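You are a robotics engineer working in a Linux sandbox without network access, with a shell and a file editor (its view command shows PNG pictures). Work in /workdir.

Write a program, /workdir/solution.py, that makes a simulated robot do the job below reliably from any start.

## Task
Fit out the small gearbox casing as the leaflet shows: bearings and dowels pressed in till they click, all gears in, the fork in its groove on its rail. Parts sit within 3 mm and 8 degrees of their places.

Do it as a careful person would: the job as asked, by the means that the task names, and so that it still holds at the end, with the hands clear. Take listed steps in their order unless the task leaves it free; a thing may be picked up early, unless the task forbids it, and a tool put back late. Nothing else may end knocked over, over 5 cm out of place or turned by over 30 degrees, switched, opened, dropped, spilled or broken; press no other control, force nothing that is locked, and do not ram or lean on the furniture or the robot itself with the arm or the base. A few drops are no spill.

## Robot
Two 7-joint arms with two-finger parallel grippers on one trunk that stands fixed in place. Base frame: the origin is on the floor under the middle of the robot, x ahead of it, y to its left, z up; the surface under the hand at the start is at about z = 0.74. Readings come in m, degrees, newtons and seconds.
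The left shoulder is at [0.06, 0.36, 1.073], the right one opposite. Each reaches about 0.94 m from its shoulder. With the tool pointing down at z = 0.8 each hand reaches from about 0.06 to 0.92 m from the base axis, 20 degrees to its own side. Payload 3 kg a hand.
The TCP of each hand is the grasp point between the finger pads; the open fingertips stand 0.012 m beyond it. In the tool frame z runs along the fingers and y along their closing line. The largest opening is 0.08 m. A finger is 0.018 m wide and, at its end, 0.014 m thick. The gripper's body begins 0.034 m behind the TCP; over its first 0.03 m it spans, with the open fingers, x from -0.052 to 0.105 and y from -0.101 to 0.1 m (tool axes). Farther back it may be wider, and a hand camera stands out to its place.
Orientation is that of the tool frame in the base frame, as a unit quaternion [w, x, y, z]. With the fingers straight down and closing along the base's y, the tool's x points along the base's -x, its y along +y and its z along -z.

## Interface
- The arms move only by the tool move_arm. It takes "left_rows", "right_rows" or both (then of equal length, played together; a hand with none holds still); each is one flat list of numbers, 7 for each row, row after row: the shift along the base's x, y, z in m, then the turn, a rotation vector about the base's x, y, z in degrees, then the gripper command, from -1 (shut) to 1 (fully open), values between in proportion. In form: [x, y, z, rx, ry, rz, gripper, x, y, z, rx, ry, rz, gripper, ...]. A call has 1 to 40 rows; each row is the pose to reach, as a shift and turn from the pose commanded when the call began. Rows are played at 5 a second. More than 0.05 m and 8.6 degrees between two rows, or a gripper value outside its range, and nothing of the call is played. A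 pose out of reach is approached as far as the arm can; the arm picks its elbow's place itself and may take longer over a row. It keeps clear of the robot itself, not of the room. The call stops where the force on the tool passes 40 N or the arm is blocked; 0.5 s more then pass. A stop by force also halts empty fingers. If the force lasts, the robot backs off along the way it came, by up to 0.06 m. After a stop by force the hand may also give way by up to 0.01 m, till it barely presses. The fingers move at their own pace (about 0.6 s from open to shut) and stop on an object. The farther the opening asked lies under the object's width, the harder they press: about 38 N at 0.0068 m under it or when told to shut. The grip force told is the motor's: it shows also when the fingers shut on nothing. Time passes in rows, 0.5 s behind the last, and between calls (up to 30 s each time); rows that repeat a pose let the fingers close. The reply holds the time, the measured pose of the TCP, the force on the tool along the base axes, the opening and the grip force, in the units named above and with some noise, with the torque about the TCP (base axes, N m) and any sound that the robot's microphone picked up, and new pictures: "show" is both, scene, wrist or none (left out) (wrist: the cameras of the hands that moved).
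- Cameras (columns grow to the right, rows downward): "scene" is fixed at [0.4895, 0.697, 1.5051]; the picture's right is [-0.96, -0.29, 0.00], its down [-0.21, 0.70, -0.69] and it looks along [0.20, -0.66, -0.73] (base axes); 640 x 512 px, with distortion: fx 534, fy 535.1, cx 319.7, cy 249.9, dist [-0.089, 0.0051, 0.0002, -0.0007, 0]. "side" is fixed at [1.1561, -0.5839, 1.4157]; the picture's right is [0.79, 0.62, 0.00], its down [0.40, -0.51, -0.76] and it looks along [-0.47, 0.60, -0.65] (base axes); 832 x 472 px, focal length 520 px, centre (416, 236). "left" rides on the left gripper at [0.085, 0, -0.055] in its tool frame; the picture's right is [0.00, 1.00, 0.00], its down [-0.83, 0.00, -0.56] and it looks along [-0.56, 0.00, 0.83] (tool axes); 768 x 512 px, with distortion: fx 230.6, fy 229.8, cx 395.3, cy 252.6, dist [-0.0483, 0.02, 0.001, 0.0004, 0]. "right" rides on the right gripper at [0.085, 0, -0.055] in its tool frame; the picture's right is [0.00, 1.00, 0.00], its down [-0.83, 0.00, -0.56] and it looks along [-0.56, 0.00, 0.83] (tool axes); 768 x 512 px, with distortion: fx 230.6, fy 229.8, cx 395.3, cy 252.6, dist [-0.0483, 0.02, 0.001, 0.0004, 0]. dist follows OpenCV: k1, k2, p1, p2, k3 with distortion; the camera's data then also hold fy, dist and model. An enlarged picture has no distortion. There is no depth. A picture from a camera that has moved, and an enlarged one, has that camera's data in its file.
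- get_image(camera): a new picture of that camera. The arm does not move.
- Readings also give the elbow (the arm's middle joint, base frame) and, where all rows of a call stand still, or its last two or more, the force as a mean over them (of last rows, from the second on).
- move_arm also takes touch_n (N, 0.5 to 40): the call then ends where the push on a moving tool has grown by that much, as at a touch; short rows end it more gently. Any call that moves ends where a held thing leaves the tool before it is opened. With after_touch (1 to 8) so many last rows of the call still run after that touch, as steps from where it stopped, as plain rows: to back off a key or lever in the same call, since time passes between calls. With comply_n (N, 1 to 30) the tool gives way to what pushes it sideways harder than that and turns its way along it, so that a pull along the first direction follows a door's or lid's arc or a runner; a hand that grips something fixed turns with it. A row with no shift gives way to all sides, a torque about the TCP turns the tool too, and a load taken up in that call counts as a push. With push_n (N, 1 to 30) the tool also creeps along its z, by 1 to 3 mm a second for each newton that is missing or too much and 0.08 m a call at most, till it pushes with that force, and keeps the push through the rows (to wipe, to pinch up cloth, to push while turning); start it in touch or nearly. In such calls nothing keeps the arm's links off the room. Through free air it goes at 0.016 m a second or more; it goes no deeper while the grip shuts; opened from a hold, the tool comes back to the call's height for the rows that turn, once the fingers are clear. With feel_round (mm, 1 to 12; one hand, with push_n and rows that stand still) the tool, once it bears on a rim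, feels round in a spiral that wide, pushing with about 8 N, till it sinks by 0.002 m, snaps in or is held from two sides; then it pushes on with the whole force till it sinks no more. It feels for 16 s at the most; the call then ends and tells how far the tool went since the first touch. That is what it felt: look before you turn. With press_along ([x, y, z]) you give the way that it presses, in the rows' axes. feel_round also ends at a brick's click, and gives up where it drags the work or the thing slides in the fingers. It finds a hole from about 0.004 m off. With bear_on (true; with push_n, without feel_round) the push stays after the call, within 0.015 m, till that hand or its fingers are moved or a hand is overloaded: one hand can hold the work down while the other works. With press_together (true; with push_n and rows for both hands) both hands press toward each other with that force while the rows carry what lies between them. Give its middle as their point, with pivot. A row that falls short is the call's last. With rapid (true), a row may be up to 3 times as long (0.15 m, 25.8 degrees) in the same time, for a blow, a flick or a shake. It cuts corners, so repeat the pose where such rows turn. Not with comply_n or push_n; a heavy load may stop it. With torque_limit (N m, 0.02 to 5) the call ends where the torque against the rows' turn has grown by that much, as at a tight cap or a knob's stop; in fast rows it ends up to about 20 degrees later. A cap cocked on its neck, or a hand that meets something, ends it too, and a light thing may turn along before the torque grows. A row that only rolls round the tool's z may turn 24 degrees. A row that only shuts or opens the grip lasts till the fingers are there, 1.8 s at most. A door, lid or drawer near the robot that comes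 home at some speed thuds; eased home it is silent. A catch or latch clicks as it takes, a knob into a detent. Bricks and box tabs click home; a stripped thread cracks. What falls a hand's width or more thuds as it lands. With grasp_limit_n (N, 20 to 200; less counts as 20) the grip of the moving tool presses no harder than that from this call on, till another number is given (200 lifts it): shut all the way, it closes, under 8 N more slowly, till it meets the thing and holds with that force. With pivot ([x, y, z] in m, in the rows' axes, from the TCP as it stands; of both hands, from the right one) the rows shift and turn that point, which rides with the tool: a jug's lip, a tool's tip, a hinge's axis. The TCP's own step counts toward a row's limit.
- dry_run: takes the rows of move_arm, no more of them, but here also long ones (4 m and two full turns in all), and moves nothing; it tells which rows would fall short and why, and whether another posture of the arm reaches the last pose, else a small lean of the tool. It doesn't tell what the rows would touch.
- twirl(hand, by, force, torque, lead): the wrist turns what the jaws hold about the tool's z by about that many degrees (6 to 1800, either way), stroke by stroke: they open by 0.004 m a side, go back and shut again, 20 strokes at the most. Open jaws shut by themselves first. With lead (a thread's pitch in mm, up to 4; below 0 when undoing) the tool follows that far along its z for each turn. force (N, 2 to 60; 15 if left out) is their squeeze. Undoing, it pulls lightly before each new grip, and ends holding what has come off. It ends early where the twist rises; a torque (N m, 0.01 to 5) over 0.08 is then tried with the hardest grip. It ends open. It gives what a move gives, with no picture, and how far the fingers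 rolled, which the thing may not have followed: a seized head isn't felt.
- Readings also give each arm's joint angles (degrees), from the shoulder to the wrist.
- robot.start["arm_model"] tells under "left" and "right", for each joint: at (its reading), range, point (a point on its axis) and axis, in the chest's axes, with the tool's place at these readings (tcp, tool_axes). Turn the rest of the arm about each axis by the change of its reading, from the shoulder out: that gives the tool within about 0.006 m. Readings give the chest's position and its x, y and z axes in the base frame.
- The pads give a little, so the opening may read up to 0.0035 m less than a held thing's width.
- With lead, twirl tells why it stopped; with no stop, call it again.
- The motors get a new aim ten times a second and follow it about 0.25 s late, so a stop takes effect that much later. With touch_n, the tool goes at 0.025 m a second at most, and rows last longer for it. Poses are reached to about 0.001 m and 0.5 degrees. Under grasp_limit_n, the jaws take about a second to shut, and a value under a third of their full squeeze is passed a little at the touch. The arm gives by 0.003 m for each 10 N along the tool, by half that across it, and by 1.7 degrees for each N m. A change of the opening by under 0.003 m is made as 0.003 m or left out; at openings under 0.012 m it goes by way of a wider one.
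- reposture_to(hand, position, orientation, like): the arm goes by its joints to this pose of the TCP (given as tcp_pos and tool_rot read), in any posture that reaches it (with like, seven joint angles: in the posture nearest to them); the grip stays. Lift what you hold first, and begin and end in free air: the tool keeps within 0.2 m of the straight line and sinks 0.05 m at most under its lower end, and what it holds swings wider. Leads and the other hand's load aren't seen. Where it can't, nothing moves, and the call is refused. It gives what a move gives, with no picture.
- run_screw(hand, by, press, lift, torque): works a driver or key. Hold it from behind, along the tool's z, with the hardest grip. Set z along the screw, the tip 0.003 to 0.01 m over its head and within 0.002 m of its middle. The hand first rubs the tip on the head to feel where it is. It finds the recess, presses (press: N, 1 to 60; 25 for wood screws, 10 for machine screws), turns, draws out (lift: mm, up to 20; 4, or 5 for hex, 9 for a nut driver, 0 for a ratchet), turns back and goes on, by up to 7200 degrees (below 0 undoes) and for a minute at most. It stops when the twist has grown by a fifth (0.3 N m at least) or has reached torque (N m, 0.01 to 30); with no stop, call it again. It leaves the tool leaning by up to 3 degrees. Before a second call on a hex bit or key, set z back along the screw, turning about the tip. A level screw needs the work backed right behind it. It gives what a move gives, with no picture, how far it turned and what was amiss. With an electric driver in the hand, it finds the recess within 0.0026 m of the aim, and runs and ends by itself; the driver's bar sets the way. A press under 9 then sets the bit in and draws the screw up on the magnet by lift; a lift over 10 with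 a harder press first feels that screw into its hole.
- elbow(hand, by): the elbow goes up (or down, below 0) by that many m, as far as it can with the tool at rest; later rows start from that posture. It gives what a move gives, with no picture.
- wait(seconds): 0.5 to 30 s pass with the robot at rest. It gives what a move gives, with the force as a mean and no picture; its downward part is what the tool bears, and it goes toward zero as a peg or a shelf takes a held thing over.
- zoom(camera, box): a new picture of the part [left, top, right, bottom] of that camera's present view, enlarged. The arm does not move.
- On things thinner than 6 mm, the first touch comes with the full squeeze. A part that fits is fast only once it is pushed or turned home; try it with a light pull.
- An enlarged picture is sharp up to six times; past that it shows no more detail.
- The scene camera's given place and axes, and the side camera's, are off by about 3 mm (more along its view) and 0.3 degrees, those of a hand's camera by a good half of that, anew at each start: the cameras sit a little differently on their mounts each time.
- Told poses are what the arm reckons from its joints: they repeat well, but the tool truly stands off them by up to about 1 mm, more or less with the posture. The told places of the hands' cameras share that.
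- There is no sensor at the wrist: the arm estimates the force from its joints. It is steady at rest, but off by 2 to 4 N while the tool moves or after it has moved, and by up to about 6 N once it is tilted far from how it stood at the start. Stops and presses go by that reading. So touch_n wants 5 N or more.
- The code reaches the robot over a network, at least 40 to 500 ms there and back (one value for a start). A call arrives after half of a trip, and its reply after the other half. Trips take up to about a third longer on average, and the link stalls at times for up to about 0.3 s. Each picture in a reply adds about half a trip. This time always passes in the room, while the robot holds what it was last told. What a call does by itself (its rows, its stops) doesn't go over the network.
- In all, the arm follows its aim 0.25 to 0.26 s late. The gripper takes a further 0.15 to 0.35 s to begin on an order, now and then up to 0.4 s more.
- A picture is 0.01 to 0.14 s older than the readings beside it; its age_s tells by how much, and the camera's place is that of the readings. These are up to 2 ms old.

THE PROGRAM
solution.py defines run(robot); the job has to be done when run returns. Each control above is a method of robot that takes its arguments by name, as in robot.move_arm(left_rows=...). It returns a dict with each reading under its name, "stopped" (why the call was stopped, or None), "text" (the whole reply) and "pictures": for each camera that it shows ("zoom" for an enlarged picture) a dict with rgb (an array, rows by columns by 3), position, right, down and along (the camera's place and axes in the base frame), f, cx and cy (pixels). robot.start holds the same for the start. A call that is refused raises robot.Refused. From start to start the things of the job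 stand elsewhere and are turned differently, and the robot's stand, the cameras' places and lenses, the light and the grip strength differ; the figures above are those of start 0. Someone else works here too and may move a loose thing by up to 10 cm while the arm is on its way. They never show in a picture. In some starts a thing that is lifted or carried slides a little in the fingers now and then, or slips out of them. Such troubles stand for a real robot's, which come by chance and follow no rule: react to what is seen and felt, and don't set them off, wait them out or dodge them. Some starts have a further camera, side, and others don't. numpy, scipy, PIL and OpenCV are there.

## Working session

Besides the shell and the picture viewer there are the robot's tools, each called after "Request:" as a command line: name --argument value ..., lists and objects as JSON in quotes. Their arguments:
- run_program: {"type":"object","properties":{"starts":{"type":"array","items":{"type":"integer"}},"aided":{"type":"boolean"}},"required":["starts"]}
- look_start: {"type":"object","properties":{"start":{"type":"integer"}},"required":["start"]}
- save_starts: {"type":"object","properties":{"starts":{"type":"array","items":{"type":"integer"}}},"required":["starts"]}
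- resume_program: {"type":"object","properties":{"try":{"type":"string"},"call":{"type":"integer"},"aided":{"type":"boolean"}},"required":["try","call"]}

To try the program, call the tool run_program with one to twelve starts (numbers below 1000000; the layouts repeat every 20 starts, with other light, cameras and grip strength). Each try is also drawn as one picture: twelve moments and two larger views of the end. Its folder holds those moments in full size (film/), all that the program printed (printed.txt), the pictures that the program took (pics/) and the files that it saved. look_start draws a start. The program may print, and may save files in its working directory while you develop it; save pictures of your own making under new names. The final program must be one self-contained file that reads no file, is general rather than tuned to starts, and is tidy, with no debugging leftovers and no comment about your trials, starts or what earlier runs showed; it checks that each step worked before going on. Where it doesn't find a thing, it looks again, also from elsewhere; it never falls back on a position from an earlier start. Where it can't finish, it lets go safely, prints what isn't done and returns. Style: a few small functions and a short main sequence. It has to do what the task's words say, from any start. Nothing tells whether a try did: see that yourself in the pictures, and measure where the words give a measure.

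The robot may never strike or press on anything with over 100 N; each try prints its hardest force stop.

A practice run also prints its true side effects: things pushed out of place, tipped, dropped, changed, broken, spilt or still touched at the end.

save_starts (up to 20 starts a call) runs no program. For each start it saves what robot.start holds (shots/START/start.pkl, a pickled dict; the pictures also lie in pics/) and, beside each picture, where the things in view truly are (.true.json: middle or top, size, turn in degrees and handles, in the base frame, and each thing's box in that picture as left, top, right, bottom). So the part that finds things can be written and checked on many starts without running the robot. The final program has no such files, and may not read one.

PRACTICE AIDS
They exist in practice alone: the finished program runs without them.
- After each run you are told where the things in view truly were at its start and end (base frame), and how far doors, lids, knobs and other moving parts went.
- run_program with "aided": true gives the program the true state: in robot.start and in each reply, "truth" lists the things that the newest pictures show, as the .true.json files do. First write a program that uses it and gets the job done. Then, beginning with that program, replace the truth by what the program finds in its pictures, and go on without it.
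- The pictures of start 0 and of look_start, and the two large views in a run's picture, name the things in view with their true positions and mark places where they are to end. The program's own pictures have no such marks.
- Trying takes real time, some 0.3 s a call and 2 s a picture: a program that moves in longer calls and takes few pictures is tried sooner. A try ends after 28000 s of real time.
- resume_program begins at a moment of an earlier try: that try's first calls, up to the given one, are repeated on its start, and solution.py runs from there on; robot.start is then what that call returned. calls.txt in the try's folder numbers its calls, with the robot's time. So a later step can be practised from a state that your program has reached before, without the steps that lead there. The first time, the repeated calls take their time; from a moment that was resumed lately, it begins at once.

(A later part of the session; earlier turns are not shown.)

```bash
cd /workdir; cat src/a_vision.py src/b_models.py
```

```text
"""Fits out the small gearbox casing. Lengths are in mm and angles in degrees, in the base frame."""
import contextlib
import functools
import itertools
import re
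from typing import NamedTuple

import cv2
import numpy as np
from scipy.spatial.transform import Rotation

UP = np.array([0.0, 0.0, 1.0])
CAMERA_AT = np.array([85.0, 0.0, -55.0])
CAMERA_AXES = Rotation.from_matrix([[0, 1, 0], [-0.82693, 0, -0.56231], [-0.56231, 0, 0.82693]]).as_matrix()


def unit(v):
    return v / np.maximum(np.linalg.norm(v, axis=-1, keepdims=True), 1e-9)


def turn(rotvec):
    return Rotation.from_rotvec(np.array(rotvec, float), degrees=True).as_matrix()


def leaning(heading, tilt):
    """The rotation that tilts z toward that heading."""
    return turn(heading * UP) @ turn((0, tilt, 0))


def apart(a, b):
    """The distance of two points, seen from above."""
    return float(np.hypot(a[0] - b[0], a[1] - b[1]))


class Trouble(Exception):
    """A step has not worked out."""


class Pose:
    """A rigid placement; calling it maps local points to the outer frame."""

    def __init__(self, pos=(0, 0, 0), rot=np.eye(3)):
        self.pos, self.rot = np.array(pos, float), np.array(rot, float)

    def __call__(self, pts):
        return np.asarray(pts, float) @ self.rot.T + self.pos

    def __mul__(self, other):
        return Pose(self(other.pos), self.rot @ other.rot)

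    def inv(self):
        return Pose(-self.pos @ self.rot, self.rot.T)

    def shifted(self, by):
        return Pose(self.pos + by, self.rot)

    def raised(self, by):
        return self.shifted(by * UP)

    def angle_to(self, other):
        return float(np.degrees(Rotation.from_matrix(self.rot.T @ other.rot).magnitude()))

    @property
    def yaw(self):
        return float(np.degrees(np.arctan2(self.rot[1, 0], self.rot[0, 0])))

    @property
    def axis(self):
        return self.rot[:, 2]

    @property
    def heading(self):
        return float(np.degrees(np.arctan2(self.rot[1, 2], self.rot[0, 2])))

    @property
    def tilt(self):
        return float(np.degrees(np.arccos(np.clip(self.rot[2, 2], -1, 1))))


def circle(r, z, weight=1, dark=0, x=0, y=0):
    """Edge samples: rows of point, tangent, weight and dark side (1 inside, -1 outside, 0 either)."""
    a = np.linspace(0, 2 * np.pi, int(np.clip(3 * r, 16, 64)), endpoint=False)
    c, s, one = np.cos(a), np.sin(a), np.ones_like(a)
    return np.c_[x + r * c, y + r * s, z * one, -s, c, 0 * a, weight * one, dark * one]


def line(a, b, weight=1, dark=0, step=2):
    a, b = np.array(a, float), np.array(b, float)
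    n = max(1, round(np.linalg.norm(b - a) / step))
    return np.c_[a + np.outer((np.arange(n) + 0.5) / n, b - a), np.tile([*unit(b - a), weight, dark], (n, 1))]


def spaced(first, last, step):
    return np.linspace(first, last, 1 + int(np.ceil(abs(last - first) / step)))


def disc(radius, z, step, filled):
    return np.array([(r * np.cos(a), r * np.sin(a), z) for r in (spaced(0, radius, step) if filled else [radius])
                     for a in spaced(0, 2 * np.pi, step / max(r, 0.1))])


def placed(edges, pose):
    return np.c_[pose(edges[:, :3]), edges[:, 3:6] @ pose.rot.T, edges[:, 6:]]


def contrast(change, dark):
    """How much a change of log colour looks like an edge with that dark side."""
    r, g, b = change[..., 0], change[..., 1], change[..., 2]
    mean = (r + g + b) / 3
    return np.sqrt(mean ** 2 + (r - g) ** 2 + (b - g) ** 2) * (mean * dark >= 0)


class View:
    """A picture without distortion and the camera that took it."""

    def __init__(self, picture, eye_fix=np.zeros(3)):
        self.rgb = np.ascontiguousarray(picture['rgb'])
        self.f, self.centre = picture['f'], np.array([picture['cx'], picture['cy']])
        self.axes = Rotation.from_matrix([picture[k] for k in ('right', 'down', 'along')]).as_matrix()
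        rot = self.axes.T @ CAMERA_AXES
        self.tool = Pose(1000 * np.array(picture['position']) - rot @ CAMERA_AT, rot)
        self.eye = self.tool(CAMERA_AT + eye_fix)
        self.log = np.log(self.rgb.astype(np.float32) + 20)
        self.blurs = {}

    def project(self, pts):
        q = (pts - self.eye) @ self.axes.T
        return (self.centre + self.f * q[..., :2] / np.maximum(q[..., 2:], 1)).astype(np.float32)

    def scale(self, point):
        """Pixels for each mm at that point."""
        return self.f / max((point - self.eye) @ self.axes[2], 1)

    def shows(self, pts):
        uv = self.project(pts)
        return np.all((uv > 3) & (uv < np.array(self.rgb.shape[1::-1]) - 4), axis=-1)

    def ground_point(self, uv, z):
        ray = np.append((np.array(uv) - self.centre) / self.f, 1) @ self.axes
        return self.eye + ray * (z - self.eye[2]) / min(ray[2], -1e-3)

    def blurred(self, sigma):
        level = max(0, round(2 * np.log2(sigma / 0.8)))
        if level not in self.blurs:
            self.blurs[level] = cv2.GaussianBlur(self.log, (0, 0), 0.8 * 2 ** (level / 2))
        return self.blurs[level]

    def colours(self):
        """How grey, red and bronze each pixel is, as against the wood around."""
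        r, g, b = cv2.split(cv2.GaussianBlur(np.log(self.rgb.astype(np.float32) + 3), (0, 0), 1.2))
        warm = r - b - np.percentile((r - b)[::4, ::4], 70)
        red = np.clip((r - 2 * g + b - 0.3) / 0.3, 0, 1)
        dark = np.clip((np.median(g[::4, ::4]) - g - 0.6) / 0.3, 0, 0.5) * (1 - red)
        yellow = np.clip((g - b - np.median((g - b)[::4, ::4]) - 0.3) / 0.3, 0, 1) * (1 - red)
        return {'grey': np.maximum(np.clip((-warm - 0.13) / 0.15, 0, 1), dark), 'red': red,
                'bronze': np.maximum(yellow, np.clip((g - np.log(205)) / 0.1, 0, 1), dtype=np.float32)}

    def sample(self, image, pts):
        return cv2.remap(image, self.project(pts), None, cv2.INTER_LINEAR, borderMode=cv2.BORDER_REPLICATE)

    def lengths(self, edges):
        """What share of its length each edge sample shows."""
        return np.linalg.norm(np.cross(edges[:, 3:6], unit(edges[:, :3] - self.eye)), axis=1)

    def find_edges(self, edges, reach):
        """For each edge sample: the way across it, how far off the picture's edge lies, and its clearness."""
        pts, tangents = edges[:, :3], edges[:, 3:6]
        across = unit(np.cross(pts - self.eye, tangents))
        scale = self.scale(pts.mean(0))
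        step = max(reach / 5, 0.5 / scale)
        offsets = np.arange(-12, 13) * step
        blurred = self.blurred(0.8 * step * scale)
        rays = pts[:, None] + offsets[:, None] * across[:, None]
        profile = sum(self.sample(blurred, rays + k * tangents[:, None]) for k in (-0.4, 0, 0.4)) / 3
        slope = contrast(profile[:, 2:] - profile[:, :-2], edges[:, 7:])
        before, here, after = slope[:, :-2], slope[:, 1:-1], slope[:, 2:]
        clear = here / (here + 0.06) * (here >= before) * (here >= after)
        best = np.arange(len(pts)), (clear * np.exp(-0.5 * (offsets[2:-2] / (6 * step)) ** 2)).argmax(1)
        nudge = 0.5 * (before - after)[best] / np.minimum((before - 2 * here + after)[best], -1e-6)
        return across, offsets[2:-2][best[1]] + step * np.clip(nudge, -1, 1), clear[best]

    def sweep(self, edges, reach):
        """The shift across the line of sight, within reach, that lays the edge samples best on the picture."""
        if len(edges) == 0:
            return np.zeros(3)
        middle = edges[:, :3].mean(0)
        step = max(reach / 10, 0.3)
        sight = unit(middle - self.eye)
        side = unit(np.cross(self.axes[1], sight))
        shifts = np.mgrid[-reach:reach + 0.01:step, -reach:reach + 0.01:step].reshape(2, -1).T
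        shifts = shifts @ np.array([side, np.cross(sight, side)])
        across = step * 0.8 * unit(np.cross(edges[:, :3] - self.eye, edges[:, 3:6]))
        blurred = self.blurred(0.6 * step * self.scale(middle))
        pts = edges[:, :3] + shifts[:, None]
        slope = contrast(self.sample(blurred, pts + across) - self.sample(blurred, pts - across), edges[:, 7])
        return shifts[(slope / (slope + 0.25) @ edges[:, 6]).argmax()]

    def visible(self, shape, pose, screens=()):
        """The shape's edge samples that are in the picture and not behind one of the screens."""
        edges = placed(shape.outline(pose.inv()(self.eye)), pose)
        edges = edges[self.shows(edges[:, :3])]
        for screen, at in screens:
            edges = edges[~screen.hides(at.inv()(edges[:, :3]), at.inv()(self.eye))]
        return edges


class Shape:
    """Upright cylinders (radius, foot, top, edge weight, x, y) with further edges drawn on them."""

    def __init__(self, solids, marks=(), dark=0):
        self.solids = np.array([(*s, 0, 0)[:6] for s in solids], float)
        self.dark = dark
        rims = [circle(r, z, w, 0, x, y) for r, *ends, w, x, y in self.solids if w for z in ends]
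        self.edges = np.vstack([*rims, *marks])
        self.height = self.solids[:, 2].max()
        self.skin = np.vstack([circle(r, z, x=x, y=y)[:, :3] for r, foot, top, _, x, y in self.solids
                               for z in np.linspace(foot, top, 2 + int((top - foot) / 6))])

    def cloud(self, step):
        """Points all over the surface, about a step apart."""
        return np.vstack([(x, y, 0) + disc(r, z, step, filled=z in (foot, top)) for r, foot, top, _, x, y in self.solids
                          for z in spaced(foot, top, step)])

    def hides(self, pts, eye):
        r, foot, top, _, x, y = self.solids.T[:, :, None]
        dx, dy, dz = (eye - pts).T + 1e-9
        px, py = pts[:, 0] - x, pts[:, 1] - y
        one, other = (foot + 0.1 - pts[:, 2]) / dz, (top - 0.1 - pts[:, 2]) / dz
        enter, leave = np.maximum(np.minimum(one, other), 0), np.minimum(np.maximum(one, other), 1)
        t = np.clip(-(px * dx + py * dy) / (dx * dx + dy * dy), enter, leave)
        return ((enter < leave) & (np.hypot(px + t * dx, py + t * dy) < r - 0.15)).any(0)

    def outline(self, eye):
        edges = [self.edges]
        for r, foot, top, weight, x, y in self.solids:
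            away = np.hypot(eye[0] - x, eye[1] - y)
            if weight and away > r and top - foot > 3:
                for side in (-1, 1):
                    a = np.arctan2(eye[1] - y, eye[0] - x) + side * np.arccos(r / away)
                    at = x + r * np.cos(a), y + r * np.sin(a)
                    edges.append(line((*at, foot), (*at, top), weight, side * self.dark))
        edges = np.vstack(edges)
        return edges[~self.hides(edges[:, :3], eye)]


def fit(views, shape, pose, spread, frame=None, screens=(), reaches=(1.2, 0.7, 0.4, 0.3)):
    """Refines a pose on the pictures' edges; spread says how far it may be off along and about the frame's axes.

    Returns the pose and the share of the shape's edges that the pictures bear out.
    """
    frame = frame or Pose(pose((0, 0, shape.height / 2)))
    now, x = pose, np.zeros(6)
    for reach in reaches:
        rows = []
        for view in views:
            edges = view.visible(shape, now, screens)
            if len(edges) > 5:
                across, off, clear = view.find_edges(edges, reach)
                lever = np.radians(np.cross(edges[:, :3] - frame.pos, across))
                slopes = np.c_[across @ frame.rot, lever @ frame.rot]
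                blur = max(0.5 * reach, 0.7 / view.scale(frame.pos))
                rows.append(np.c_[slopes, off + slopes @ x, clear, edges[:, 6], blur / edges[:, 6]])
        if not rows:
            return pose, 0
        rows = np.vstack(rows)
        slopes, (off, clear, weight, slack) = rows[:, :6], rows[:, 6:].T
        for _ in range(5):
            agree = clear / (1 + ((off - slopes @ x) / slack) ** 2)
            weighted = slopes.T * agree / (2 * slack) ** 2
            x = np.linalg.solve(weighted @ slopes + np.diag(1 / np.square(spread)), weighted @ off)
        now = frame * Pose(x[:3], turn(x[3:])) * frame.inv() * pose
    return now, float(agree @ weight / weight.sum())


def by_quality(result):
    return result[1]


def cheapest(options):
    return min(options, key=lambda option: option[0])


class Fork(Shape):
    """The selector fork: a hub, and a two-pronged plate that points along x."""

    HALF = [(8.5, 6.2), (23.5, 11), (34.5, 20), (50, 20), (50, 15.5), (46.5, 13.3), (37, 13.3), (28.5, 6), (28.5, 0)]
    UNDER, OVER = 12.6, 17.6

    def __init__(self):
        plate = [(r, self.UNDER, self.OVER, 0, x, k * y) for r, x, y in
                 ((6, 14, 2), (7, 21, 3), (3, 29, 11), (3, 35, 15.5), (3, 41, 16.6), (3, 47, 17)) for k in (1, -1)]
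        corners = self.HALF + [(x, -y) for x, y in self.HALF[-2::-1]]
        self.rim = np.vstack([line((*a, 0), (*b, 0)) for a, b in zip(corners, corners[1:])])
        super().__init__([(10.35, 0.85, 27.1, 1)] + plate,
                         [circle(6.2, 28.1), circle(5.3, 27, dark=1), placed(self.rim, Pose(self.OVER * UP))])

    def outline(self, eye):
        facing = (np.cross(UP, self.rim[:, 3:6]) * (eye - self.rim[:, :3])).sum(1) > 0
        under = placed(self.rim[facing], Pose(self.UNDER * UP))
        return np.vstack([super().outline(eye), under[~self.hides(under[:, :3], eye)]])


class Kind:
    """A kind of part.

    Its colour shows at the core's rings (radius, height, x). A good fit from afar reaches the usual quality. It can
    rest at the tilts given, and at the odd ones after a fall. It is gripped with the TCP at that height on its axis, where it has that width.
    """

    def __init__(self, name, shape, colour, core, usual, tilts, odd_tilts, grip, width, fill=0.7, two_way=False):
        self.name, self.shape, self.colour, self.usual = name, shape, colour, usual
        self.tilts, self.odd_tilts = tilts, odd_tilts
        self.grip, self.width, self.fill, self.two_way = grip, width, fill, two_way
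        self.core = np.vstack([circle(r, z, x=x)[::3, :3] for r, z, x in [(*c, 0)[:3] for c in core]])
        self.rim = shape.skin[np.hypot(*shape.skin[:, :2].T).argmax()]
        self.cloud = shape.cloud(1.5)
        self.size, self.flat = np.ptp(self.cloud, axis=0).max(), shape.height < width


BIG_BEARING = Kind(
    'red bearing',
    Shape([(19.96, 0.8, 11, 0.6)], [circle(16.5, 11.1), circle(12, 11.25), circle(8.5, 11.25), circle(19.2, 12, 0.6)]),
    'red', core=[(14.2, 11.2)], usual=0.62, tilts=(0, 22, 45), odd_tilts=(68, 90),
    grip=17.5, width=40, fill=0.4, two_way=True)
SMALL_BEARING = Kind(
    'small bearing',
    Shape([(15.95, 0.7, 9, 0.6)],
          [circle(13, 9.05, dark=1), circle(9, 9.25, dark=-1), circle(6, 9.25), circle(15.2, 10.05, 0.6)]),
    'grey', core=[(11, 9.2)], usual=0.6, tilts=(0, 22, 45), odd_tilts=(68, 90),
    grip=16.5, width=32, fill=0.4, two_way=True)
MAGNET = Kind(
    'ring magnet', Shape([(10.93, 0.8, 9.25, 1)], [circle(4.4, 9.25)], dark=1),
    'grey', core=[(8, 10)], usual=0.64, tilts=(0, 30), odd_tilts=(60, 90), grip=14.5, width=22, two_way=True)
REVERSE_GEAR = Kind(
    'reverse gear', Shape([(17, 0, 12, 0.3)], [circle(13, 12, dark=-1), circle(7.9, 12, dark=1), circle(5.3, 12)]),
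    'grey', core=[(6.6, 12), (15, 12)], usual=0.68, tilts=(0, 22, 45), odd_tilts=(68, 90),
    grip=14.5, width=33.5, fill=0.4, two_way=True)
WHEEL = Kind(
    'final drive wheel',
    Shape([(8.1, 0, 19, 1), (11.5, 19, 22.5, 1), (39.3, 23.8, 37.9, 0.3), (12.95, 38.6, 47.2, 1),
           (9.03, 48.5, 70.5, 0.7)], [circle(8.15, 72, 0.7)]),
    'grey', core=[(20, 37), (34, 37)], usual=0.53, tilts=(0, 18, 38), odd_tilts=(9, 28, 55, 72, 90, 112, 134),
    grip=66, width=18, fill=0.6)
LAYSHAFT = Kind(
    'layshaft',
    Shape([(5.6, 0, 19, 1), (7.5, 19, 22, 0), (13, 22.5, 39, 0.3), (29.3, 42.5, 53.1, 0.3), (6.97, 53.8, 74.4, 1)],
          [circle(6.15, 75.7)]),
    'grey', core=[(13, 50), (25, 44)], usual=0.51, tilts=(0, 20, 60), odd_tilts=(10, 33, 47, 75, 90, 114, 134),
    grip=70, width=14, fill=0.52)
DRIVE_SHAFT = Kind(
    'drive shaft',
    Shape([(5.6, 0, 19, 1), (8.5, 19, 39, 1), (16.9, 39, 53.9, 0.3), (9, 54, 59, 0), (17.95, 59.5, 62.9, 1),
           (12.5, 63, 72, 0.5), (17.95, 71.9, 75.1, 1), (7.47, 76.5, 100.5, 0.7)], [circle(6.65, 101.8, 0.7)]),
    'grey', core=[(12, 74), (3, 62), (3, 90)], usual=0.44, tilts=(0, 86), odd_tilts=(15, 30, 45, 60, 73, 100),
    grip=93, width=15, fill=0.5)
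FORK = Kind(
    'selector fork', Fork(),
    'bronze', core=[(7, 26), (5, 16, 20), (1, 16, 26)], usual=0.55, tilts=(0, 18, 34), odd_tilts=(-18, -36, 55),
    grip=24, width=21, fill=0.5)
RAIL = Kind(
    'selector rail', Shape([(5, 1, 88.9, 1)], [circle(3.9, 0), circle(3.9, 90.4)]),
    'grey', core=[(2, 89)], usual=0.5, tilts=(0, 90), odd_tilts=(15, 30, 45, 60, 75), grip=86, width=10, two_way=True)
DOWEL = Kind(
    'dowel', Shape([(4.9, 0.95, 21.05, 1)], [circle(3.9, 0), circle(3.9, 22)], dark=1),
    'grey', core=[(2, 6), (2, 16)], usual=0.55, tilts=(0, 90), odd_tilts=(30, 60), grip=18, width=10, two_way=True)
PRONGS = Shape(FORK.shape.solids[:1] * (1, 1, 1, 0, 1, 1), [
    line((x0, k * (y0 + side), Fork.OVER), (x1, k * (y1 + side), Fork.OVER), step=1) for k in (1, -1) for side in (-2, 2)
    for x0, y0, x1, y1 in ((12, 4, 26, 8.5), (26, 8.5, 35.7, 16.6), (35.7, 16.6, 47, 16.6))])
SHAFTS = (WHEEL, LAYSHAFT, DRIVE_SHAFT)

# The casing's frame lies on the table under the middle bearing seat, with y toward the big seat.
TABLE_Z = 740.0
BIG_SEAT, MIDDLE_SEAT, THIRD_SEAT = (0, 51.9), (0, -0.05), (0, -46.15)
RAIL_BOSS, POST, PIN = (0, -88.2), (34.03, -46.2), (-42.95, -22.1)
NEAR_BOSS, FAR_BOSS, RIBS = (-55.95, -104.15), (62.15, 85.7), [(-48, -95), (52, 80)]
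LUGS = [(-75.8, -17.8), (-64, 42.35), (-40.3, 97.55), (17.15, 110.4), (69.6, 8.3), (71.4, -52.3), (36, -102.05),
        (-17.4, -119.2), (-59.4, -74.75)]
WALL = [(-71, -25), (-66, 10), (-58, 55), (-45, 82), (-20, 100), (5, 105), (28, 96), (45, 75), (53, 45), (60, 0),
        (66, -35), (58, -62), (30, -98), (10, -116), (-8, -118), (-25, -104), (-56, -66), (-68, -45)]
RINGS = [(BIG_SEAT, 20.25), (MIDDLE_SEAT, 16.27), (THIRD_SEAT, 16.27)]
CASING = Shape(
    [(9.5, 12, 71.3, 0, *RAIL_BOSS), (8, 12, 60.4, 0, *POST), (4.8, 60, 78, 0, *POST), (3.6, 28, 40, 0, *PIN)]
    + [(9.5, 12, 55.2, 0, *at) for at in (NEAR_BOSS, FAR_BOSS)] + [(6.5, 12, 55.5, 0, *at) for at in LUGS]
    + [(6, 12, 52, 0, *at) for at in RIBS] + [(r + 4, 20, 36, 0, *at) for at, r in RINGS],
    [circle(r, z, weight, dark, *at) for places, z, outer, inner in (
        (LUGS, 55.65, 6.55, 3.1), ([NEAR_BOSS, FAR_BOSS], 55.3, 9.45, 5.33), ([RAIL_BOSS], 71.35, 9.5, 5.25))
     for at in places for r, weight, dark in ((outer, 0.7, 0), (inner, 1, 1))]
    + [circle(r + more, 36.2, weight, 0, *at) for at, r in RINGS for more, weight in ((0, 0.8), (4.05, 0.5))]
    + [circle(4.05, 78.6, 1, 0, *POST), circle(2.9, 40.25, 1, 0, *PIN)])
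# The table's x and y limits. Then the same, with the height of the top, for the board and what is fixed on it.
TABLE = (-238, 400, -580, 590)
FIXTURES = [(-165, 95, -325, 315, 12), (-135, 65, 135, 305, 33), (-140, -50, -295, -255, 20),
            (50.5, 59.5, -284.5, -275.5, 26)]
# The leaflet: its foot's x (likely, nearest), y limits, lean and height.
LEAFLET = (150, 110, -350, 220, 0.73, 265)


class Seat(NamedTuple):
    """A place for a part in the casing's frame.

    The part's foot enters at the mouth's height and comes to rest at the foot's. A press fit goes further in from there.
    """

    name: str
    kind: Kind
    at: tuple
    foot: float
    mouth: float
    press: float = 0

    @property
    def pose(self):
        return Pose((*self.at, self.foot), turn(90 * UP))

    @property
    def entry(self):
        return np.array([*self.at, self.mouth])


JOB = [Seat('red bearing', BIG_BEARING, BIG_SEAT, 28.7, 36.2, press=0.7),
       Seat('middle bearing', SMALL_BEARING, MIDDLE_SEAT, 30.7, 36.2, press=0.7),
       Seat('third bearing', SMALL_BEARING, THIRD_SEAT, 30.7, 36.2, press=0.7),
       Seat('ring magnet', MAGNET, PIN, 28, 40.2),
       Seat('final drive wheel', WHEEL, BIG_SEAT, 21.5, 40),
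       Seat('layshaft', LAYSHAFT, MIDDLE_SEAT, 21.5, 40),
       Seat('reverse gear', REVERSE_GEAR, POST, 60.6, 78.6),
       Seat('drive shaft', DRIVE_SHAFT, THIRD_SEAT, 21.5, 40),
       Seat('selector fork', FORK, RAIL_BOSS, 71.8, 79),
       Seat('selector rail', RAIL, RAIL_BOSS, 32, 100),
       Seat('far dowel', DOWEL, FAR_BOSS, 49.3, 55.3, press=3.3),
       Seat('near dowel', DOWEL, NEAR_BOSS, 49.3, 55.3, press=3.3)]
# The holes in the board's blocks, and the places where a part can be stood to take it anew.
HOLES = [Seat('wheel hole', WHEEL, (-90, 250), 13.5, 33), Seat('rail hole', RAIL, (-95, 160), 12, 33)]
HOLES += [Seat('shaft hole', kind, at, 13.5, 33) for kind in (LAYSHAFT, DRIVE_SHAFT) for at in ((15, 170), (25, 260))]
STANDS = HOLES + [Seat('near boss', DOWEL, NEAR_BOSS, 49.3, 55.3)]
HOLES += [Seat('dowel hole', DOWEL, (x, -275), 12, 20) for x in (-70, -120)]


def in_casing(pts, margin=0):
    """Which of these points of the casing's frame lie within its wall, seen from above."""
    corners = np.array(WALL, float)
    sides = unit(np.roll(corners, -1, 0) - corners)
    offsets = pts[..., None, :2] - corners
    return (sides[:, 0] * offsets[..., 1] - sides[:, 1] * offsets[..., 0] < margin).all(-1)


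def on_bench(point):
    """Whether a part could lie at that point of the casing's frame: over the table and not on the leaflet."""
    x, y, _ = point
    x0, x1, y0, y1 = TABLE
    return x0 < x < x1 and y0 < y < y1 and not (x > LEAFLET[0] + 20 and LEAFLET[2] < y < LEAFLET[3])


def ground(casing, pts):
    """The height of what is fixed under these points."""
    local = casing.inv()(pts)
    x, y = local[..., 0], local[..., 1]
    height = 20.0 * in_casing(local)
    for x0, x1, y0, y1, top in FIXTURES:
        height = np.maximum(height, top * ((x0 <= x) & (x <= x1) & (y0 <= y) & (y <= y1)))
    return casing.pos[2] + height


class Blocks:
    """The board and what is fixed on it, as a shape that hides what stands down in its holes."""

    @staticmethod
    def hides(pts, _):
        return pts[:, 2] < ground(Pose(), pts) - 3


def box_points(x0, x1, y1, z0, z1, step):
    """Points on the sides and the far end of a box in the tool frame that reaches from y = 0 to y1."""
    box = np.stack(np.meshgrid(spaced(x0, x1, step), spaced(0, y1, step), spaced(z0, z1, step)), -1).reshape(-1, 3)
    return box[((box == (x0, y1, z1)) | (box == (x1, y1, z1))).any(1)]


@functools.cache
def hand_points(opening):
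    """Points on the hand in the tool frame: tapering fingers, body, the box on it, camera, its bracket and wrist."""
    finger = box_points(-9, 9, 14.5, -34, 12, 3)
    finger[:, 1] = opening / 2 + finger[:, 1] * (1 + (12 - finger[:, 2]) / 55)
    half = np.vstack([finger, box_points(-23, 23, 101, -110, -34, 10), box_points(-52, -23, 35, -110, -42, 10),
                      box_points(60, 105, 25, -90, -47, 10), box_points(23, 60, 20, -110, -60, 10),
                      box_points(-48, 48, 40, -260, -80, 16)])
    return np.vstack([half, half * (1, -1, 1)])


@functools.cache
def hand_screen(opening):
    """The hand as a shape that hides things from its camera."""
    finger = [(4.5, -6, 11, x, out) for out in (4, 10.5) for x in (-5, 5)] + [(11, -22, -6, 0, 13), (11, -36, -22, 0, 17)]
    return Shape([(r, z0, z1, 0, x, k * (opening / 2 + out)) for k in (1, -1) for r, z0, z1, x, out in finger]
                 + [(24, -110, -34, 0, 0, y) for y in range(-80, 81, 20)], [circle(1, 0)])
```

```bash
cd /workdir; cat src/c_detect.py src/d_arm.py
```

```text
def find_casing(view):
    """The casing's pose from its grey outline and then its edges, and how well the picture bears it out."""
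    cells = np.mgrid[-380:381:2, -380:381:2]
    middle = view.ground_point(np.array(view.rgb.shape[1::-1]) / 2, TABLE_Z + 50)
    plane = middle + np.stack([*cells, 0 * cells[0]], -1)
    grey = view.sample(view.colours()['grey'], plane) * view.shows(plane)
    patch = np.stack([*np.mgrid[-150:151:2, -150:151:2], np.zeros((151, 151))], -1)
    tries = []
    for yaw in range(-180, 180, 5):
        local = patch @ turn(yaw * UP)
        template = (2.0 * in_casing(local, 3) - in_casing(local, 25)).astype(np.float32)
        _, score, _, (j, i) = cv2.minMaxLoc(cv2.matchTemplate(grey, template, cv2.TM_CCORR))
        tries.append((score, yaw, plane[i + 75, j + 75] - 50 * UP))
    results = []
    for _, yaw, pos in sorted(tries, key=lambda t: -t[0])[:5]:
        pose = Pose(pos, turn(yaw * UP))
        pose = pose.shifted(view.sweep(view.visible(CASING, pose), 10))
        results.append(fit([view], CASING, pose, (6, 6, 3, 0.2, 0.2, 4), reaches=(3, 2, 1.4, 1, 0.7)))
    return max(results, key=by_quality)


class Part:
    """A part where it was seen from an eye point; a score near 1 is as good a match as is usual for its kind."""

    def __init__(self, kind, pose, score=1.0, eye=np.zeros(3)):
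        self.kind, self.pose, self.score, self.eye = kind, pose, score, eye

    @property
    def middle(self):
        return self.pose(self.kind.core.mean(0))

    def same_as(self, other):
        return self.kind is other.kind and np.linalg.norm(self.middle - other.middle) < 8

    def covers(self, other, eye):
        """Whether this part stands in the same place of a picture as the other."""
        pts = other.pose(other.kind.core)
        behind = self.pose.inv()(pts + 150 * unit(pts - eye))
        return self.kind.shape.hides(behind, self.pose.inv()(eye)).mean() > 0.4


class Finder:
    """Looks for loose parts in a picture laid flat on the bench: spots by colour, poses by edge direction, a fit."""

    CELL, SPAN, LEAST = 1.2, 14, 0.65

    def __init__(self, view, casing, around, radius):
        self.view, self.casing, self.around, self.radius = view, casing, around, radius
        self.colours, half = view.colours(), int((radius + 70) / self.CELL)
        self.corner = np.array([*(around[:2] - half * self.CELL), casing.pos[2] + 20])
        rows, columns = np.mgrid[:2 * half, :2 * half]
        plane = self.corner + self.CELL * np.dstack([rows, columns, 0 * rows])
        shown = view.shows(plane).astype(np.float32)
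        log = view.sample(view.blurred(0.7 * self.CELL * view.scale(around)), plane)
        gx, gy = cv2.Sobel(log, -1, 0, 1, scale=0.25), cv2.Sobel(log, -1, 1, 0, scale=0.25)
        slopes = shown * [contrast(gx * np.cos(a) + gy * np.sin(a), 0) for a in np.arange(8) * np.pi / 8]
        self.busy = (slopes / (slopes + 0.25)).max(0)
        layers = [cv2.GaussianBlur(cv2.dilate(self.busy * (s / (slopes.max(0) + 1e-6)) ** 4, np.ones((2, 2))),
                                   (0, 0), 0.7, borderType=cv2.BORDER_REPLICATE) for s in slopes]
        self.masks = {name: shown * view.sample(mask, plane) for name, mask in self.colours.items()}
        layers = np.concatenate([layers - 0.5 * np.mean(layers, 0), list(self.masks.values())]).astype(np.float32)
        padded = np.pad(layers, ((0, 0), (self.SPAN, self.SPAN), (self.SPAN, self.SPAN)))
        self.windows = np.lib.stride_tricks.sliding_window_view(padded, (2 * self.SPAN + 1,) * 2, (1, 2))

    def at_height(self, pts, z):
        """The points at that height that lie on the same lines of sight."""
        eye = self.view.eye
        return eye + (pts - eye) * (z - eye[2]) / np.minimum(pts[..., 2:] - eye[2], -1)

    def cells(self, pts):
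        return (self.at_height(pts, self.corner[2]) - self.corner)[..., :2] / self.CELL

    def windows_at(self, layer, pts):
        return self.windows[(layer, *np.clip(np.rint(self.cells(pts)).astype(int), 0, len(self.busy) - 1).T)]

    def spots(self, colour):
        """The middles of coloured patches with edges in them, large ones first."""
        mask = self.masks[colour] * np.clip(cv2.GaussianBlur(self.busy, (0, 0), 8) / 0.15, 0, 1) ** 2
        spots = []
        for sigma, least in ((20, 0.3), (11, 0.13), (6, 0.25), (2.5, 0.3)):
            level = cv2.GaussianBlur(mask, (0, 0), sigma)
            for cell in np.argwhere((level == cv2.dilate(level, np.ones((15, 15)))) & (level > least)):
                spot = self.corner + self.CELL * np.append(cell, 0)
                if apart(spot, self.around) < self.radius + 20 and all(
                        np.linalg.norm(spot - other) > 9 for other in spots):
                    spots.append(spot)
        return spots

    def levels(self, spot, relief):
        """The heights that a part seen at the spot may rest on; with a relief, also what is in line behind it."""
        levels = set(np.round(ground(self.casing, spot + 18 * circle(1, 0)[::4, :3]), 1))
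        if relief:
            sight = self.at_height(spot, self.casing.pos[2] + np.c_[np.arange(100, 0, -1)])
            behind = sight[relief.gaps(Pose(), sight, 1) < 0][:1, 2]
            levels.update(z for z in behind if z > max(levels) + 6)
        return levels

    def guesses(self, kind, tilt, spot, levels):
        """The resting poses with that tilt that put the part's coloured core on the spot."""
        core = kind.core.mean(0)
        reach = kind.rim[0] if kind is FORK else abs(np.sin(np.radians(tilt))) * (kind.shape.height / 2 + 14)
        count = max(8, int(reach)) if reach else 1
        for yaw in np.arange(count) * (180 if kind.two_way and tilt == 90 else 360) / count:
            rot = leaning(yaw, tilt)
            rise = (rot @ core)[2] - (kind.shape.skin @ rot[2]).min()
            for level in levels:
                yield Pose(self.at_height(spot, level + rise) - rot @ core, rot)

    def match(self, kind, pose):
        """Slides a guess over the picture; returns its best score and pose."""
        core = pose(kind.core)
        filled = self.windows_at(8 + list(self.masks).index(kind.colour), core).mean(0) / kind.fill
        edges = self.view.visible(kind.shape, pose) if filled.max() > 0.7 else []
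        if len(edges) < 20:
            return 0, pose
        along = self.cells(edges[:, :3] + edges[:, 3:6]) - self.cells(edges[:, :3])
        layer = np.round(np.arctan2(along[:, 0], -along[:, 1]) / np.pi * 8).astype(int) % 8
        weight = (np.sqrt(edges[:, 6]) * np.linalg.norm(along, axis=1)).astype(np.float32)
        score = np.tensordot(weight / weight.sum(), self.windows_at(layer, edges[:, :3]), 1) * np.minimum(filled, 1)
        shift = self.CELL * np.append(np.subtract(np.unravel_index(score.argmax(), score.shape), self.SPAN), 0)
        middle = core.mean(0)
        pose = pose.shifted(self.at_height(self.at_height(middle, self.corner[2]) + shift, middle[2]) - middle)
        skin = pose(kind.shape.skin[::3])
        rests = abs((skin[:, 2] - ground(self.casing, skin)).min()) < 4
        return score.max() * (1 if rests else 0.9), pose

    def confirm(self, kind, pose):
        """Fits a pose and scores it by its colour and its edges, with those of each direction counting alike."""
        view, spread, screens = self.view, [3] * 3 + [300 / kind.size] * 3, [(Blocks, self.casing)]
        pose, quality = fit([view], kind.shape, pose, spread, screens=screens, reaches=(1.8, 1.2, 0.8, 0.8))
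        edges = view.visible(kind.shape, pose, screens)
        if quality < 0.5 * kind.usual or len(edges) < 15:
            return Part(kind, pose, 0)
        across, off, clear = view.find_edges(edges, 0.8)
        agree = clear / (1 + (off * edges[:, 6] / max(0.4, 0.7 / view.scale(pose.pos))) ** 2)
        weight = edges[:, 6] * view.lengths(edges)
        group = np.rint(np.arctan2(*view.axes[:2] @ across.T) / np.pi * 4).astype(int) % 4
        even = np.mean(np.bincount(group, agree * weight, 4) / (np.bincount(group, weight, 4) + 0.5))
        filled = view.sample(self.colours[kind.colour], pose(kind.core)[None]).mean()
        return Part(kind, pose, min(quality, 1.25 * even) / kind.usual * min(filled / kind.fill, 1), view.eye)

    def evidence(self, part):
        """How much of the picture a part explains."""
        length = self.view.lengths(self.view.visible(part.kind.shape, part.pose)).sum()
        return (min(part.score, 1.05) - 0.55) * length ** 0.6

    def on_casing(self, spot):
        """Whether the casing itself shows at that spot."""
        rim, foot, eye = self.casing.inv()([*self.at_height(spot, self.casing.pos[2] + np.c_[[55, 25]]), self.view.eye])
        return in_casing(rim, 4) or in_casing(foot) or CASING.hides(foot[None], eye)[0]

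    def again(self, hints):
        """The parts that are looked for just where they were or may be."""
        return [self.confirm(hint.kind, self.match(hint.kind, hint.pose)[1]) for hint in hints
                if self.view.shows(hint.middle)]

    def search(self, kinds, known, relief=None, inside=False):
        """Candidates of those kinds besides the known parts, outside the casing or also inside it.

        With a relief they may have fallen, and lie any way up on whatever it holds.
        """
        found = []
        for colour in sorted({kind.colour for kind in kinds}):
            for spot in self.spots(colour):
                probe = Part(DOWEL, Pose(spot - DOWEL.core.mean(0)))
                if any(part.covers(probe, self.view.eye) for part in known + found if part.score > 0.95):
                    continue
                if colour == 'grey' and not inside and self.on_casing(spot):
                    continue
                levels = self.levels(spot, relief)
                for kind in (k for k in kinds if k.colour == colour):
                    best = [max((self.match(kind, pose) for pose in self.guesses(kind, tilt, spot, levels)),
                                key=lambda match: match[0]) for tilt in kind.tilts + kind.odd_tilts * bool(relief)]
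                    least = max(0.15, 0.8 * max(score for score, _ in best))
                    found += [self.confirm(kind, pose) for score, pose in best if score > least]
        if relief:
            found += [self.confirm(part.kind, part.pose) for part in found if part.score > 0.55]
        return [part for part in found if not relief or relief.has_room(part)]

    def choose(self, found, fitted):
        """The candidates that best explain the picture and are seen whole."""
        view, kept = self.view, []
        for part in sorted((p for p in found if p.score > self.LEAST), key=self.evidence, reverse=True):
            if not any(other.covers(part, view.eye) or part.covers(other, view.eye) for other in kept) and not any(
                    other.covers(part, view.eye) for other in fitted):
                kept.append(part)
        return [part for part in kept if view.shows(part.pose(part.kind.shape.skin)).all()
                and apart(part.middle, self.around) < self.radius and on_bench(self.casing.inv()(part.middle))]


DOWN = np.diag([-1.0, 1, -1])
ZOOM_WIDE, ZOOM_FINGERS = (175, 28, 615, 321), (245, 250, 545, 450)
PLAIN_POSTURE = [-18, -40, 0, 162, 0, 58, -18]
JOINT_MARGINS = [(35, 25, 35, 42, 35, 35, 35), (35, 25, 35, 12, 35, 35, 35)]
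STRETCHED_ELBOW = 24
# Edges of a fully open finger's pad, in the tool frame, and their dark sides.
PAD_EDGES = [((8.25, 49.75, 7.68), (8.34, 49.71, -4.73), -1), ((7.12, 48.39, -5.64), (-8.31, 48.32, -5.69), -1),
             ((-9.4, 47.31, -5.32), (-9.06, 40.38, -5.28), -1), ((8.2, 47.74, 10.01), (8.13, 39.44, 9.81), 1)]


def tool_rot(coords):
    """The tool's axes from the last three of: x, y, z, lean about x and y, and yaw."""
    coords = np.asarray(coords, float)
    return turn(coords[..., 3:] * (1, 1, 0)) @ turn(coords[..., 5:] * UP) @ DOWN


class Ear:
    """Tells whether a press fit has clicked home, and how many have popped loose without clicking again."""

    def __init__(self):
        self.clicked, self.loosened = False, 0

    def listen(self, reply):
        for sound in re.findall('snap|click|pop', ' '.join(re.findall('heard:.*', reply['text']))):
            self.clicked = sound != 'pop'
            self.loosened = max(0, self.loosened + (-1 if self.clicked else 1))


class Arm:
    """One arm: its readings, motions, camera, and how comfortably it reaches a pose."""

    def __init__(self, robot, side, ear):
        self.robot, self.side, self.sign, self.ear = robot, side, 1 if side == 'left' else -1, ear
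        model = robot.start['arm_model'][side]
        chest = Pose(1000 * np.array(robot.start['chest position']), np.transpose(robot.start['chest axes']))
        self.joints = list(zip(np.array(model['axis']) @ chest.rot.T, chest(1000 * np.array(model['point']))))
        self.zero, self.limits = np.array(model['at']), np.array(model['range']).T
        self.limits[0, 3] = STRETCHED_ELBOW
        self.home = chest * Pose(1000 * np.array(model['tcp']), np.transpose(model['tool_axes']))
        self.shoulder = self.joints[0][1]
        self.rest = Pose(self.shoulder + (300, 100 * self.sign, -50), DOWN)
        self.lens = robot.get_image(camera=side)['pictures'][side]
        self.biases = [View(self.lens).tool.pos - 1000 * np.array(robot.start[side + '_tcp_pos'])]
        self.eye_fix, self.opening, self.plan, self.shunned = np.zeros(3), 80.0, None, []
        self.read(robot.start)

    def read(self, reply, aim=None):
        """Takes in the readings. They are coarser than the arm's moves, so an aim that they bear out is kept."""
        own = {name.removeprefix(self.side + '_'): value for name, value in reply.items()}
        self.told, self.angles, self.force = 1000 * np.array(own['tcp_pos']), own['joint angles'], own['ft_force']
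        self.width, self.squeeze = 1000 * own['grip_width'], own['grasp_force']
        self.pose = Pose(self.told + np.median(self.biases[-9:], 0),
                         Rotation.from_quat(np.roll(own['tool_rot'], -1)).as_matrix())
        if aim and np.linalg.norm(aim.pos - self.pose.pos) < 1 and not reply['stopped']:
            self.pose.pos = aim.pos
        if aim and aim.angle_to(self.pose) < 1.3:
            self.pose.rot = aim.rot
        if aim and 'out of reach' in reply['text']:
            self.shunned.append(aim)
        self.ear.listen(reply)
        self.reply = reply  #D

    def coords(self, pose):
        """Position, lean and yaw of a tool pose, with the yaw counted within the wrist's range."""
        across = np.cross(-UP, pose.axis)
        lean = unit(across) * np.degrees(np.arctan2(np.linalg.norm(across), -pose.axis[2]))
        yaw = Pose(rot=turn(-lean) @ pose.rot @ DOWN).yaw
        middle = self.middle_yaw(pose.pos)
        return np.array([*pose.pos, *lean[:2], middle + (yaw - middle + 180) % 360 - 180])

    def middle_yaw(self, pos):
        out = pos - self.shoulder
        return np.degrees(np.arctan2(out[..., 1], out[..., 0])) - 45 * self.sign

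    def forward(self, angles):
        """The TCP, the tool's axes and the Jacobian for each row of joint angles."""
        rot, pos, axes, points = np.tile(np.eye(3), (len(angles), 1, 1)), np.zeros(3), [], []
        for (axis, point), angle in zip(self.joints, (angles - self.zero).T):
            axes.append(rot @ axis)
            points.append(rot @ point + pos)
            rot = rot @ turn(np.outer(angle, axis))
            pos = points[-1] - rot @ point
        tcp = rot @ self.home.pos + pos
        return tcp, rot @ self.home.rot, np.dstack([np.cross(axes, tcp - points) / 300, axes]).transpose(1, 2, 0)

    def rehearse(self, goals, height=TABLE_Z + 180, starts=None, angles=None):
        """Works out the way up to a height, across and down to each goal, with the joints moving as little as may be.

        Gives each way's strain, which is 0 where the joints keep well off their limits and far over 1 out of reach, and
        the joint angles at its end.
        """
        first, last = np.broadcast_arrays(*(np.array([self.coords(p) for p in poses])
                                            for poses in (starts or [self.pose], goals)))
        angles = np.zeros((len(last), 7)) + (self.angles if angles is None else angles)
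        up, across = (c + np.outer(np.maximum(height - c[:, 2], 0), np.eye(6)[2]) for c in (first, last))
        legs = (first, up, 4), (up, across, 19), (across, last, 5), (last, last, 3)
        nearness = []
        for aims in np.concatenate([np.linspace(*leg)[1:] for leg in legs]):
            tcp, rot, jacobian = self.forward(angles)
            twist = Rotation.from_matrix(tool_rot(aims) @ rot.swapaxes(1, 2)).as_rotvec()
            error = np.c_[(aims[:, :3] - tcp) / 300, twist]
            square = jacobian @ jacobian.swapaxes(1, 2) + 0.001 * np.eye(6)
            step = jacobian.swapaxes(1, 2) @ np.linalg.solve(square, error[..., None])
            angles = np.clip(angles + np.degrees(step[..., 0]), *self.limits)
            nearness.append(1 - (np.abs(angles[:, None] - self.limits) / JOINT_MARGINS).min((1, 2)))
        wound = np.abs(last[:, 5] - self.middle_yaw(last[:, :3])) / 35 - 3.9
        flipping = np.clip(np.abs(angles[:, 4]) / 45 - 1, 0, 2) * (angles[:, 5] < 25)
        strain = 6 * np.clip(np.max([nearness[-1], 2 * np.max(nearness[3:], 0) - 1, wound], 0), 0, 2) ** 3
        strain += 2 * flipping + 300 * np.clip(np.linalg.norm(error, axis=1) - 0.005, 0, 1)
        for pose in self.shunned:
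            strain += np.linalg.norm((last - self.coords(pose)) / (90, 90, 90, 15, 15, 45), axis=1) < 1
        return strain, angles

    def strain(self, pose):
        return self.rehearse([pose])[0][0]

    def effort(self, pose):
        """A small cost for the way to a pose."""
        change = self.coords(pose) - self.coords(self.pose)
        return np.linalg.norm(change[:3]) / 1500 + np.linalg.norm(change[3:]) / 400

    def way(self, start, end, step):
        """The poses after start up to end, at most a step and 7 degrees apart."""
        first, change = self.coords(start), self.coords(end) - self.coords(start)
        count = int(np.ceil(max(np.linalg.norm(change[:3]) / step, np.linalg.norm(change[3:]) / 7, 1)))
        return [Pose(c[:3], tool_rot(c)) for c in first + np.outer(np.arange(1, count + 1) / count, change)]

    def play(self, poses, **options):
        """Plays one row for each pose; tells whether it ran to the end."""
        rows = [[*(p.pos - self.pose.pos) / 1000, *Rotation.from_matrix(p.rot @ self.pose.rot.T).as_rotvec(degrees=True),
                 np.clip(self.opening / 40 - 1, -1, 1)] for p in poses]
        reply = self.robot.move_arm(**{self.side + '_rows': np.ravel(rows).tolist()}, **options)
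        self.read(reply, poses[-1])
        log_play(self, poses, options)  #D
        return not reply['stopped']

    def move(self, *stops, step=40, **options):
        """Goes through these poses and comes to rest; tells whether nothing stopped it."""
        poses = [p for start, end in zip((self.pose, *stops), stops) for p in self.way(start, end, step)] + [stops[-1]]
        return all(self.play(self.way(self.pose, poses[i], 45) + poses[i + 1:i + 18], **options)
                   for i in range(0, len(poses), 18))

    def at(self, pose, slack):
        return np.linalg.norm(pose.pos - self.pose.pos) < slack and self.pose.angle_to(pose) < slack

    def go(self, *stops, step=40):
        """Goes through these poses and takes out what error is left at the last."""
        if not self.move(*stops, step=step):
            raise Trouble('the hand was stopped on its way')
        if not self.at(stops[-1], 1) and not (self.move(stops[-1], step=10) and self.at(stops[-1], 4)):
            raise Trouble('the hand did not get where it was to go')

    def twisted(self):
        return abs(self.angles[2]) > 60

    def untwist(self):
        """Takes up a plain posture at the rest pose, if there is a way to it."""
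        orientation = np.roll(Rotation.from_matrix(self.rest.rot).as_quat(), 1).tolist()
        with contextlib.suppress(self.robot.Refused):
            self.read(self.robot.reposture_to(hand=self.side, position=(self.rest.pos / 1000).tolist(),
                                              orientation=orientation, like=PLAIN_POSTURE))
        note('untwisted', self.side, self.angles)  #D

    def lower(self, pose, step=2, touch=12):
        """Goes slowly till it is there or meets something; tells whether it got there."""
        free = self.force
        for _ in range(4):
            before = self.pose
            if self.move(pose, step=step, touch_n=touch) or self.at(before, 1.5) or self.let_slip():
                break
            if np.linalg.norm(np.subtract(self.force, free)) > 8:
                break
        return self.at(pose, 1.5)

    def push_down(self, force, rows=10, wiggle=0):
        """Presses down with that force, while the tool goes round a circle of that radius."""
        ring = [self.pose.shifted(wiggle * turn(a * UP)[0]) for a in np.linspace(0, 360, rows - 2)]
        self.play(ring + [self.pose] * 2, push_n=float(force), press_along=[0, 0, -1])

    def let_slip(self):
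        return self.plan is not None and self.width < 3

    def set_opening(self, opening):
        """Opens or shuts the fingers and waits till they are there."""
        self.opening = opening
        for _ in range(3):
            self.play([self.pose] * 2)
            if abs(self.width - opening) < 2.5 or opening == 0 and self.squeeze > 15:
                break

    def picture(self, box):
        reply = self.robot.zoom(camera=self.side, box=[float(v) for v in box])
        self.ear.listen(reply)
        view = View(reply['pictures']['zoom'], self.eye_fix)
        self.pose = view.tool
        self.biases.append(view.tool.pos - self.told)
        return view

    def look(self, pts, margin=8):
        """An enlarged picture that takes in these points."""
        seen = (self.pose.inv()(pts) - CAMERA_AT) @ CAMERA_AXES.T
        depth = np.maximum(seen[:, 2:], 10)
        uv = (self.lens['cx'], self.lens['cy']) + self.lens['f'] * seen[:, :2] / depth
        pad, size = self.lens['f'] * margin / depth.mean(), np.array(self.lens['rgb'].shape[1::-1])
        half = np.array([1.5, 1]) * np.clip(((np.ptp(uv, axis=0) / 2 + pad) / (1.5, 1)).max(), 43, 170)
        middle = np.clip((uv.min(0) + uv.max(0)) / 2, half, size - half)
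        return self.picture((*(middle - half), *(middle + half)))

    def calibrate(self):
        """Finds how the camera sits from where it sees the open fingers; tells whether it saw them well."""
        self.eye_fix = np.zeros(3)
        view = self.picture(ZOOM_FINGERS)
        pads = [placed(np.vstack([line(np.multiply(a, (1, k, 1)), np.multiply(b, (1, k, 1)), 1, k * dark, step=1.2)
                                  for a, b, dark in PAD_EDGES]), view.tool) for k in (1, -1)]
        sights = [unit(pad[:, :3].mean(0) - view.eye) for pad in pads]
        shift = np.linalg.lstsq(np.vstack([np.eye(3) - np.outer(s, s) for s in sights]),
                                np.hstack([view.sweep(pad, 6) for pad in pads]), rcond=None)[0]
        for reach in (0.6, 0.4, 0.3, 0.3):
            across, off, clear = view.find_edges(placed(np.vstack(pads), Pose(shift)), reach)
            weight = clear / (1 + (2 * off / reach) ** 2)
            shift += np.linalg.lstsq(across * weight[:, None], off * weight, rcond=None)[0]
        self.eye_fix = -shift @ view.tool.rot
        note('calib', self.side, self.eye_fix, [w.mean() for w in np.split(weight, 2)])  #D
        return min(w.mean() for w in np.split(weight, 2)) > 0.45
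```

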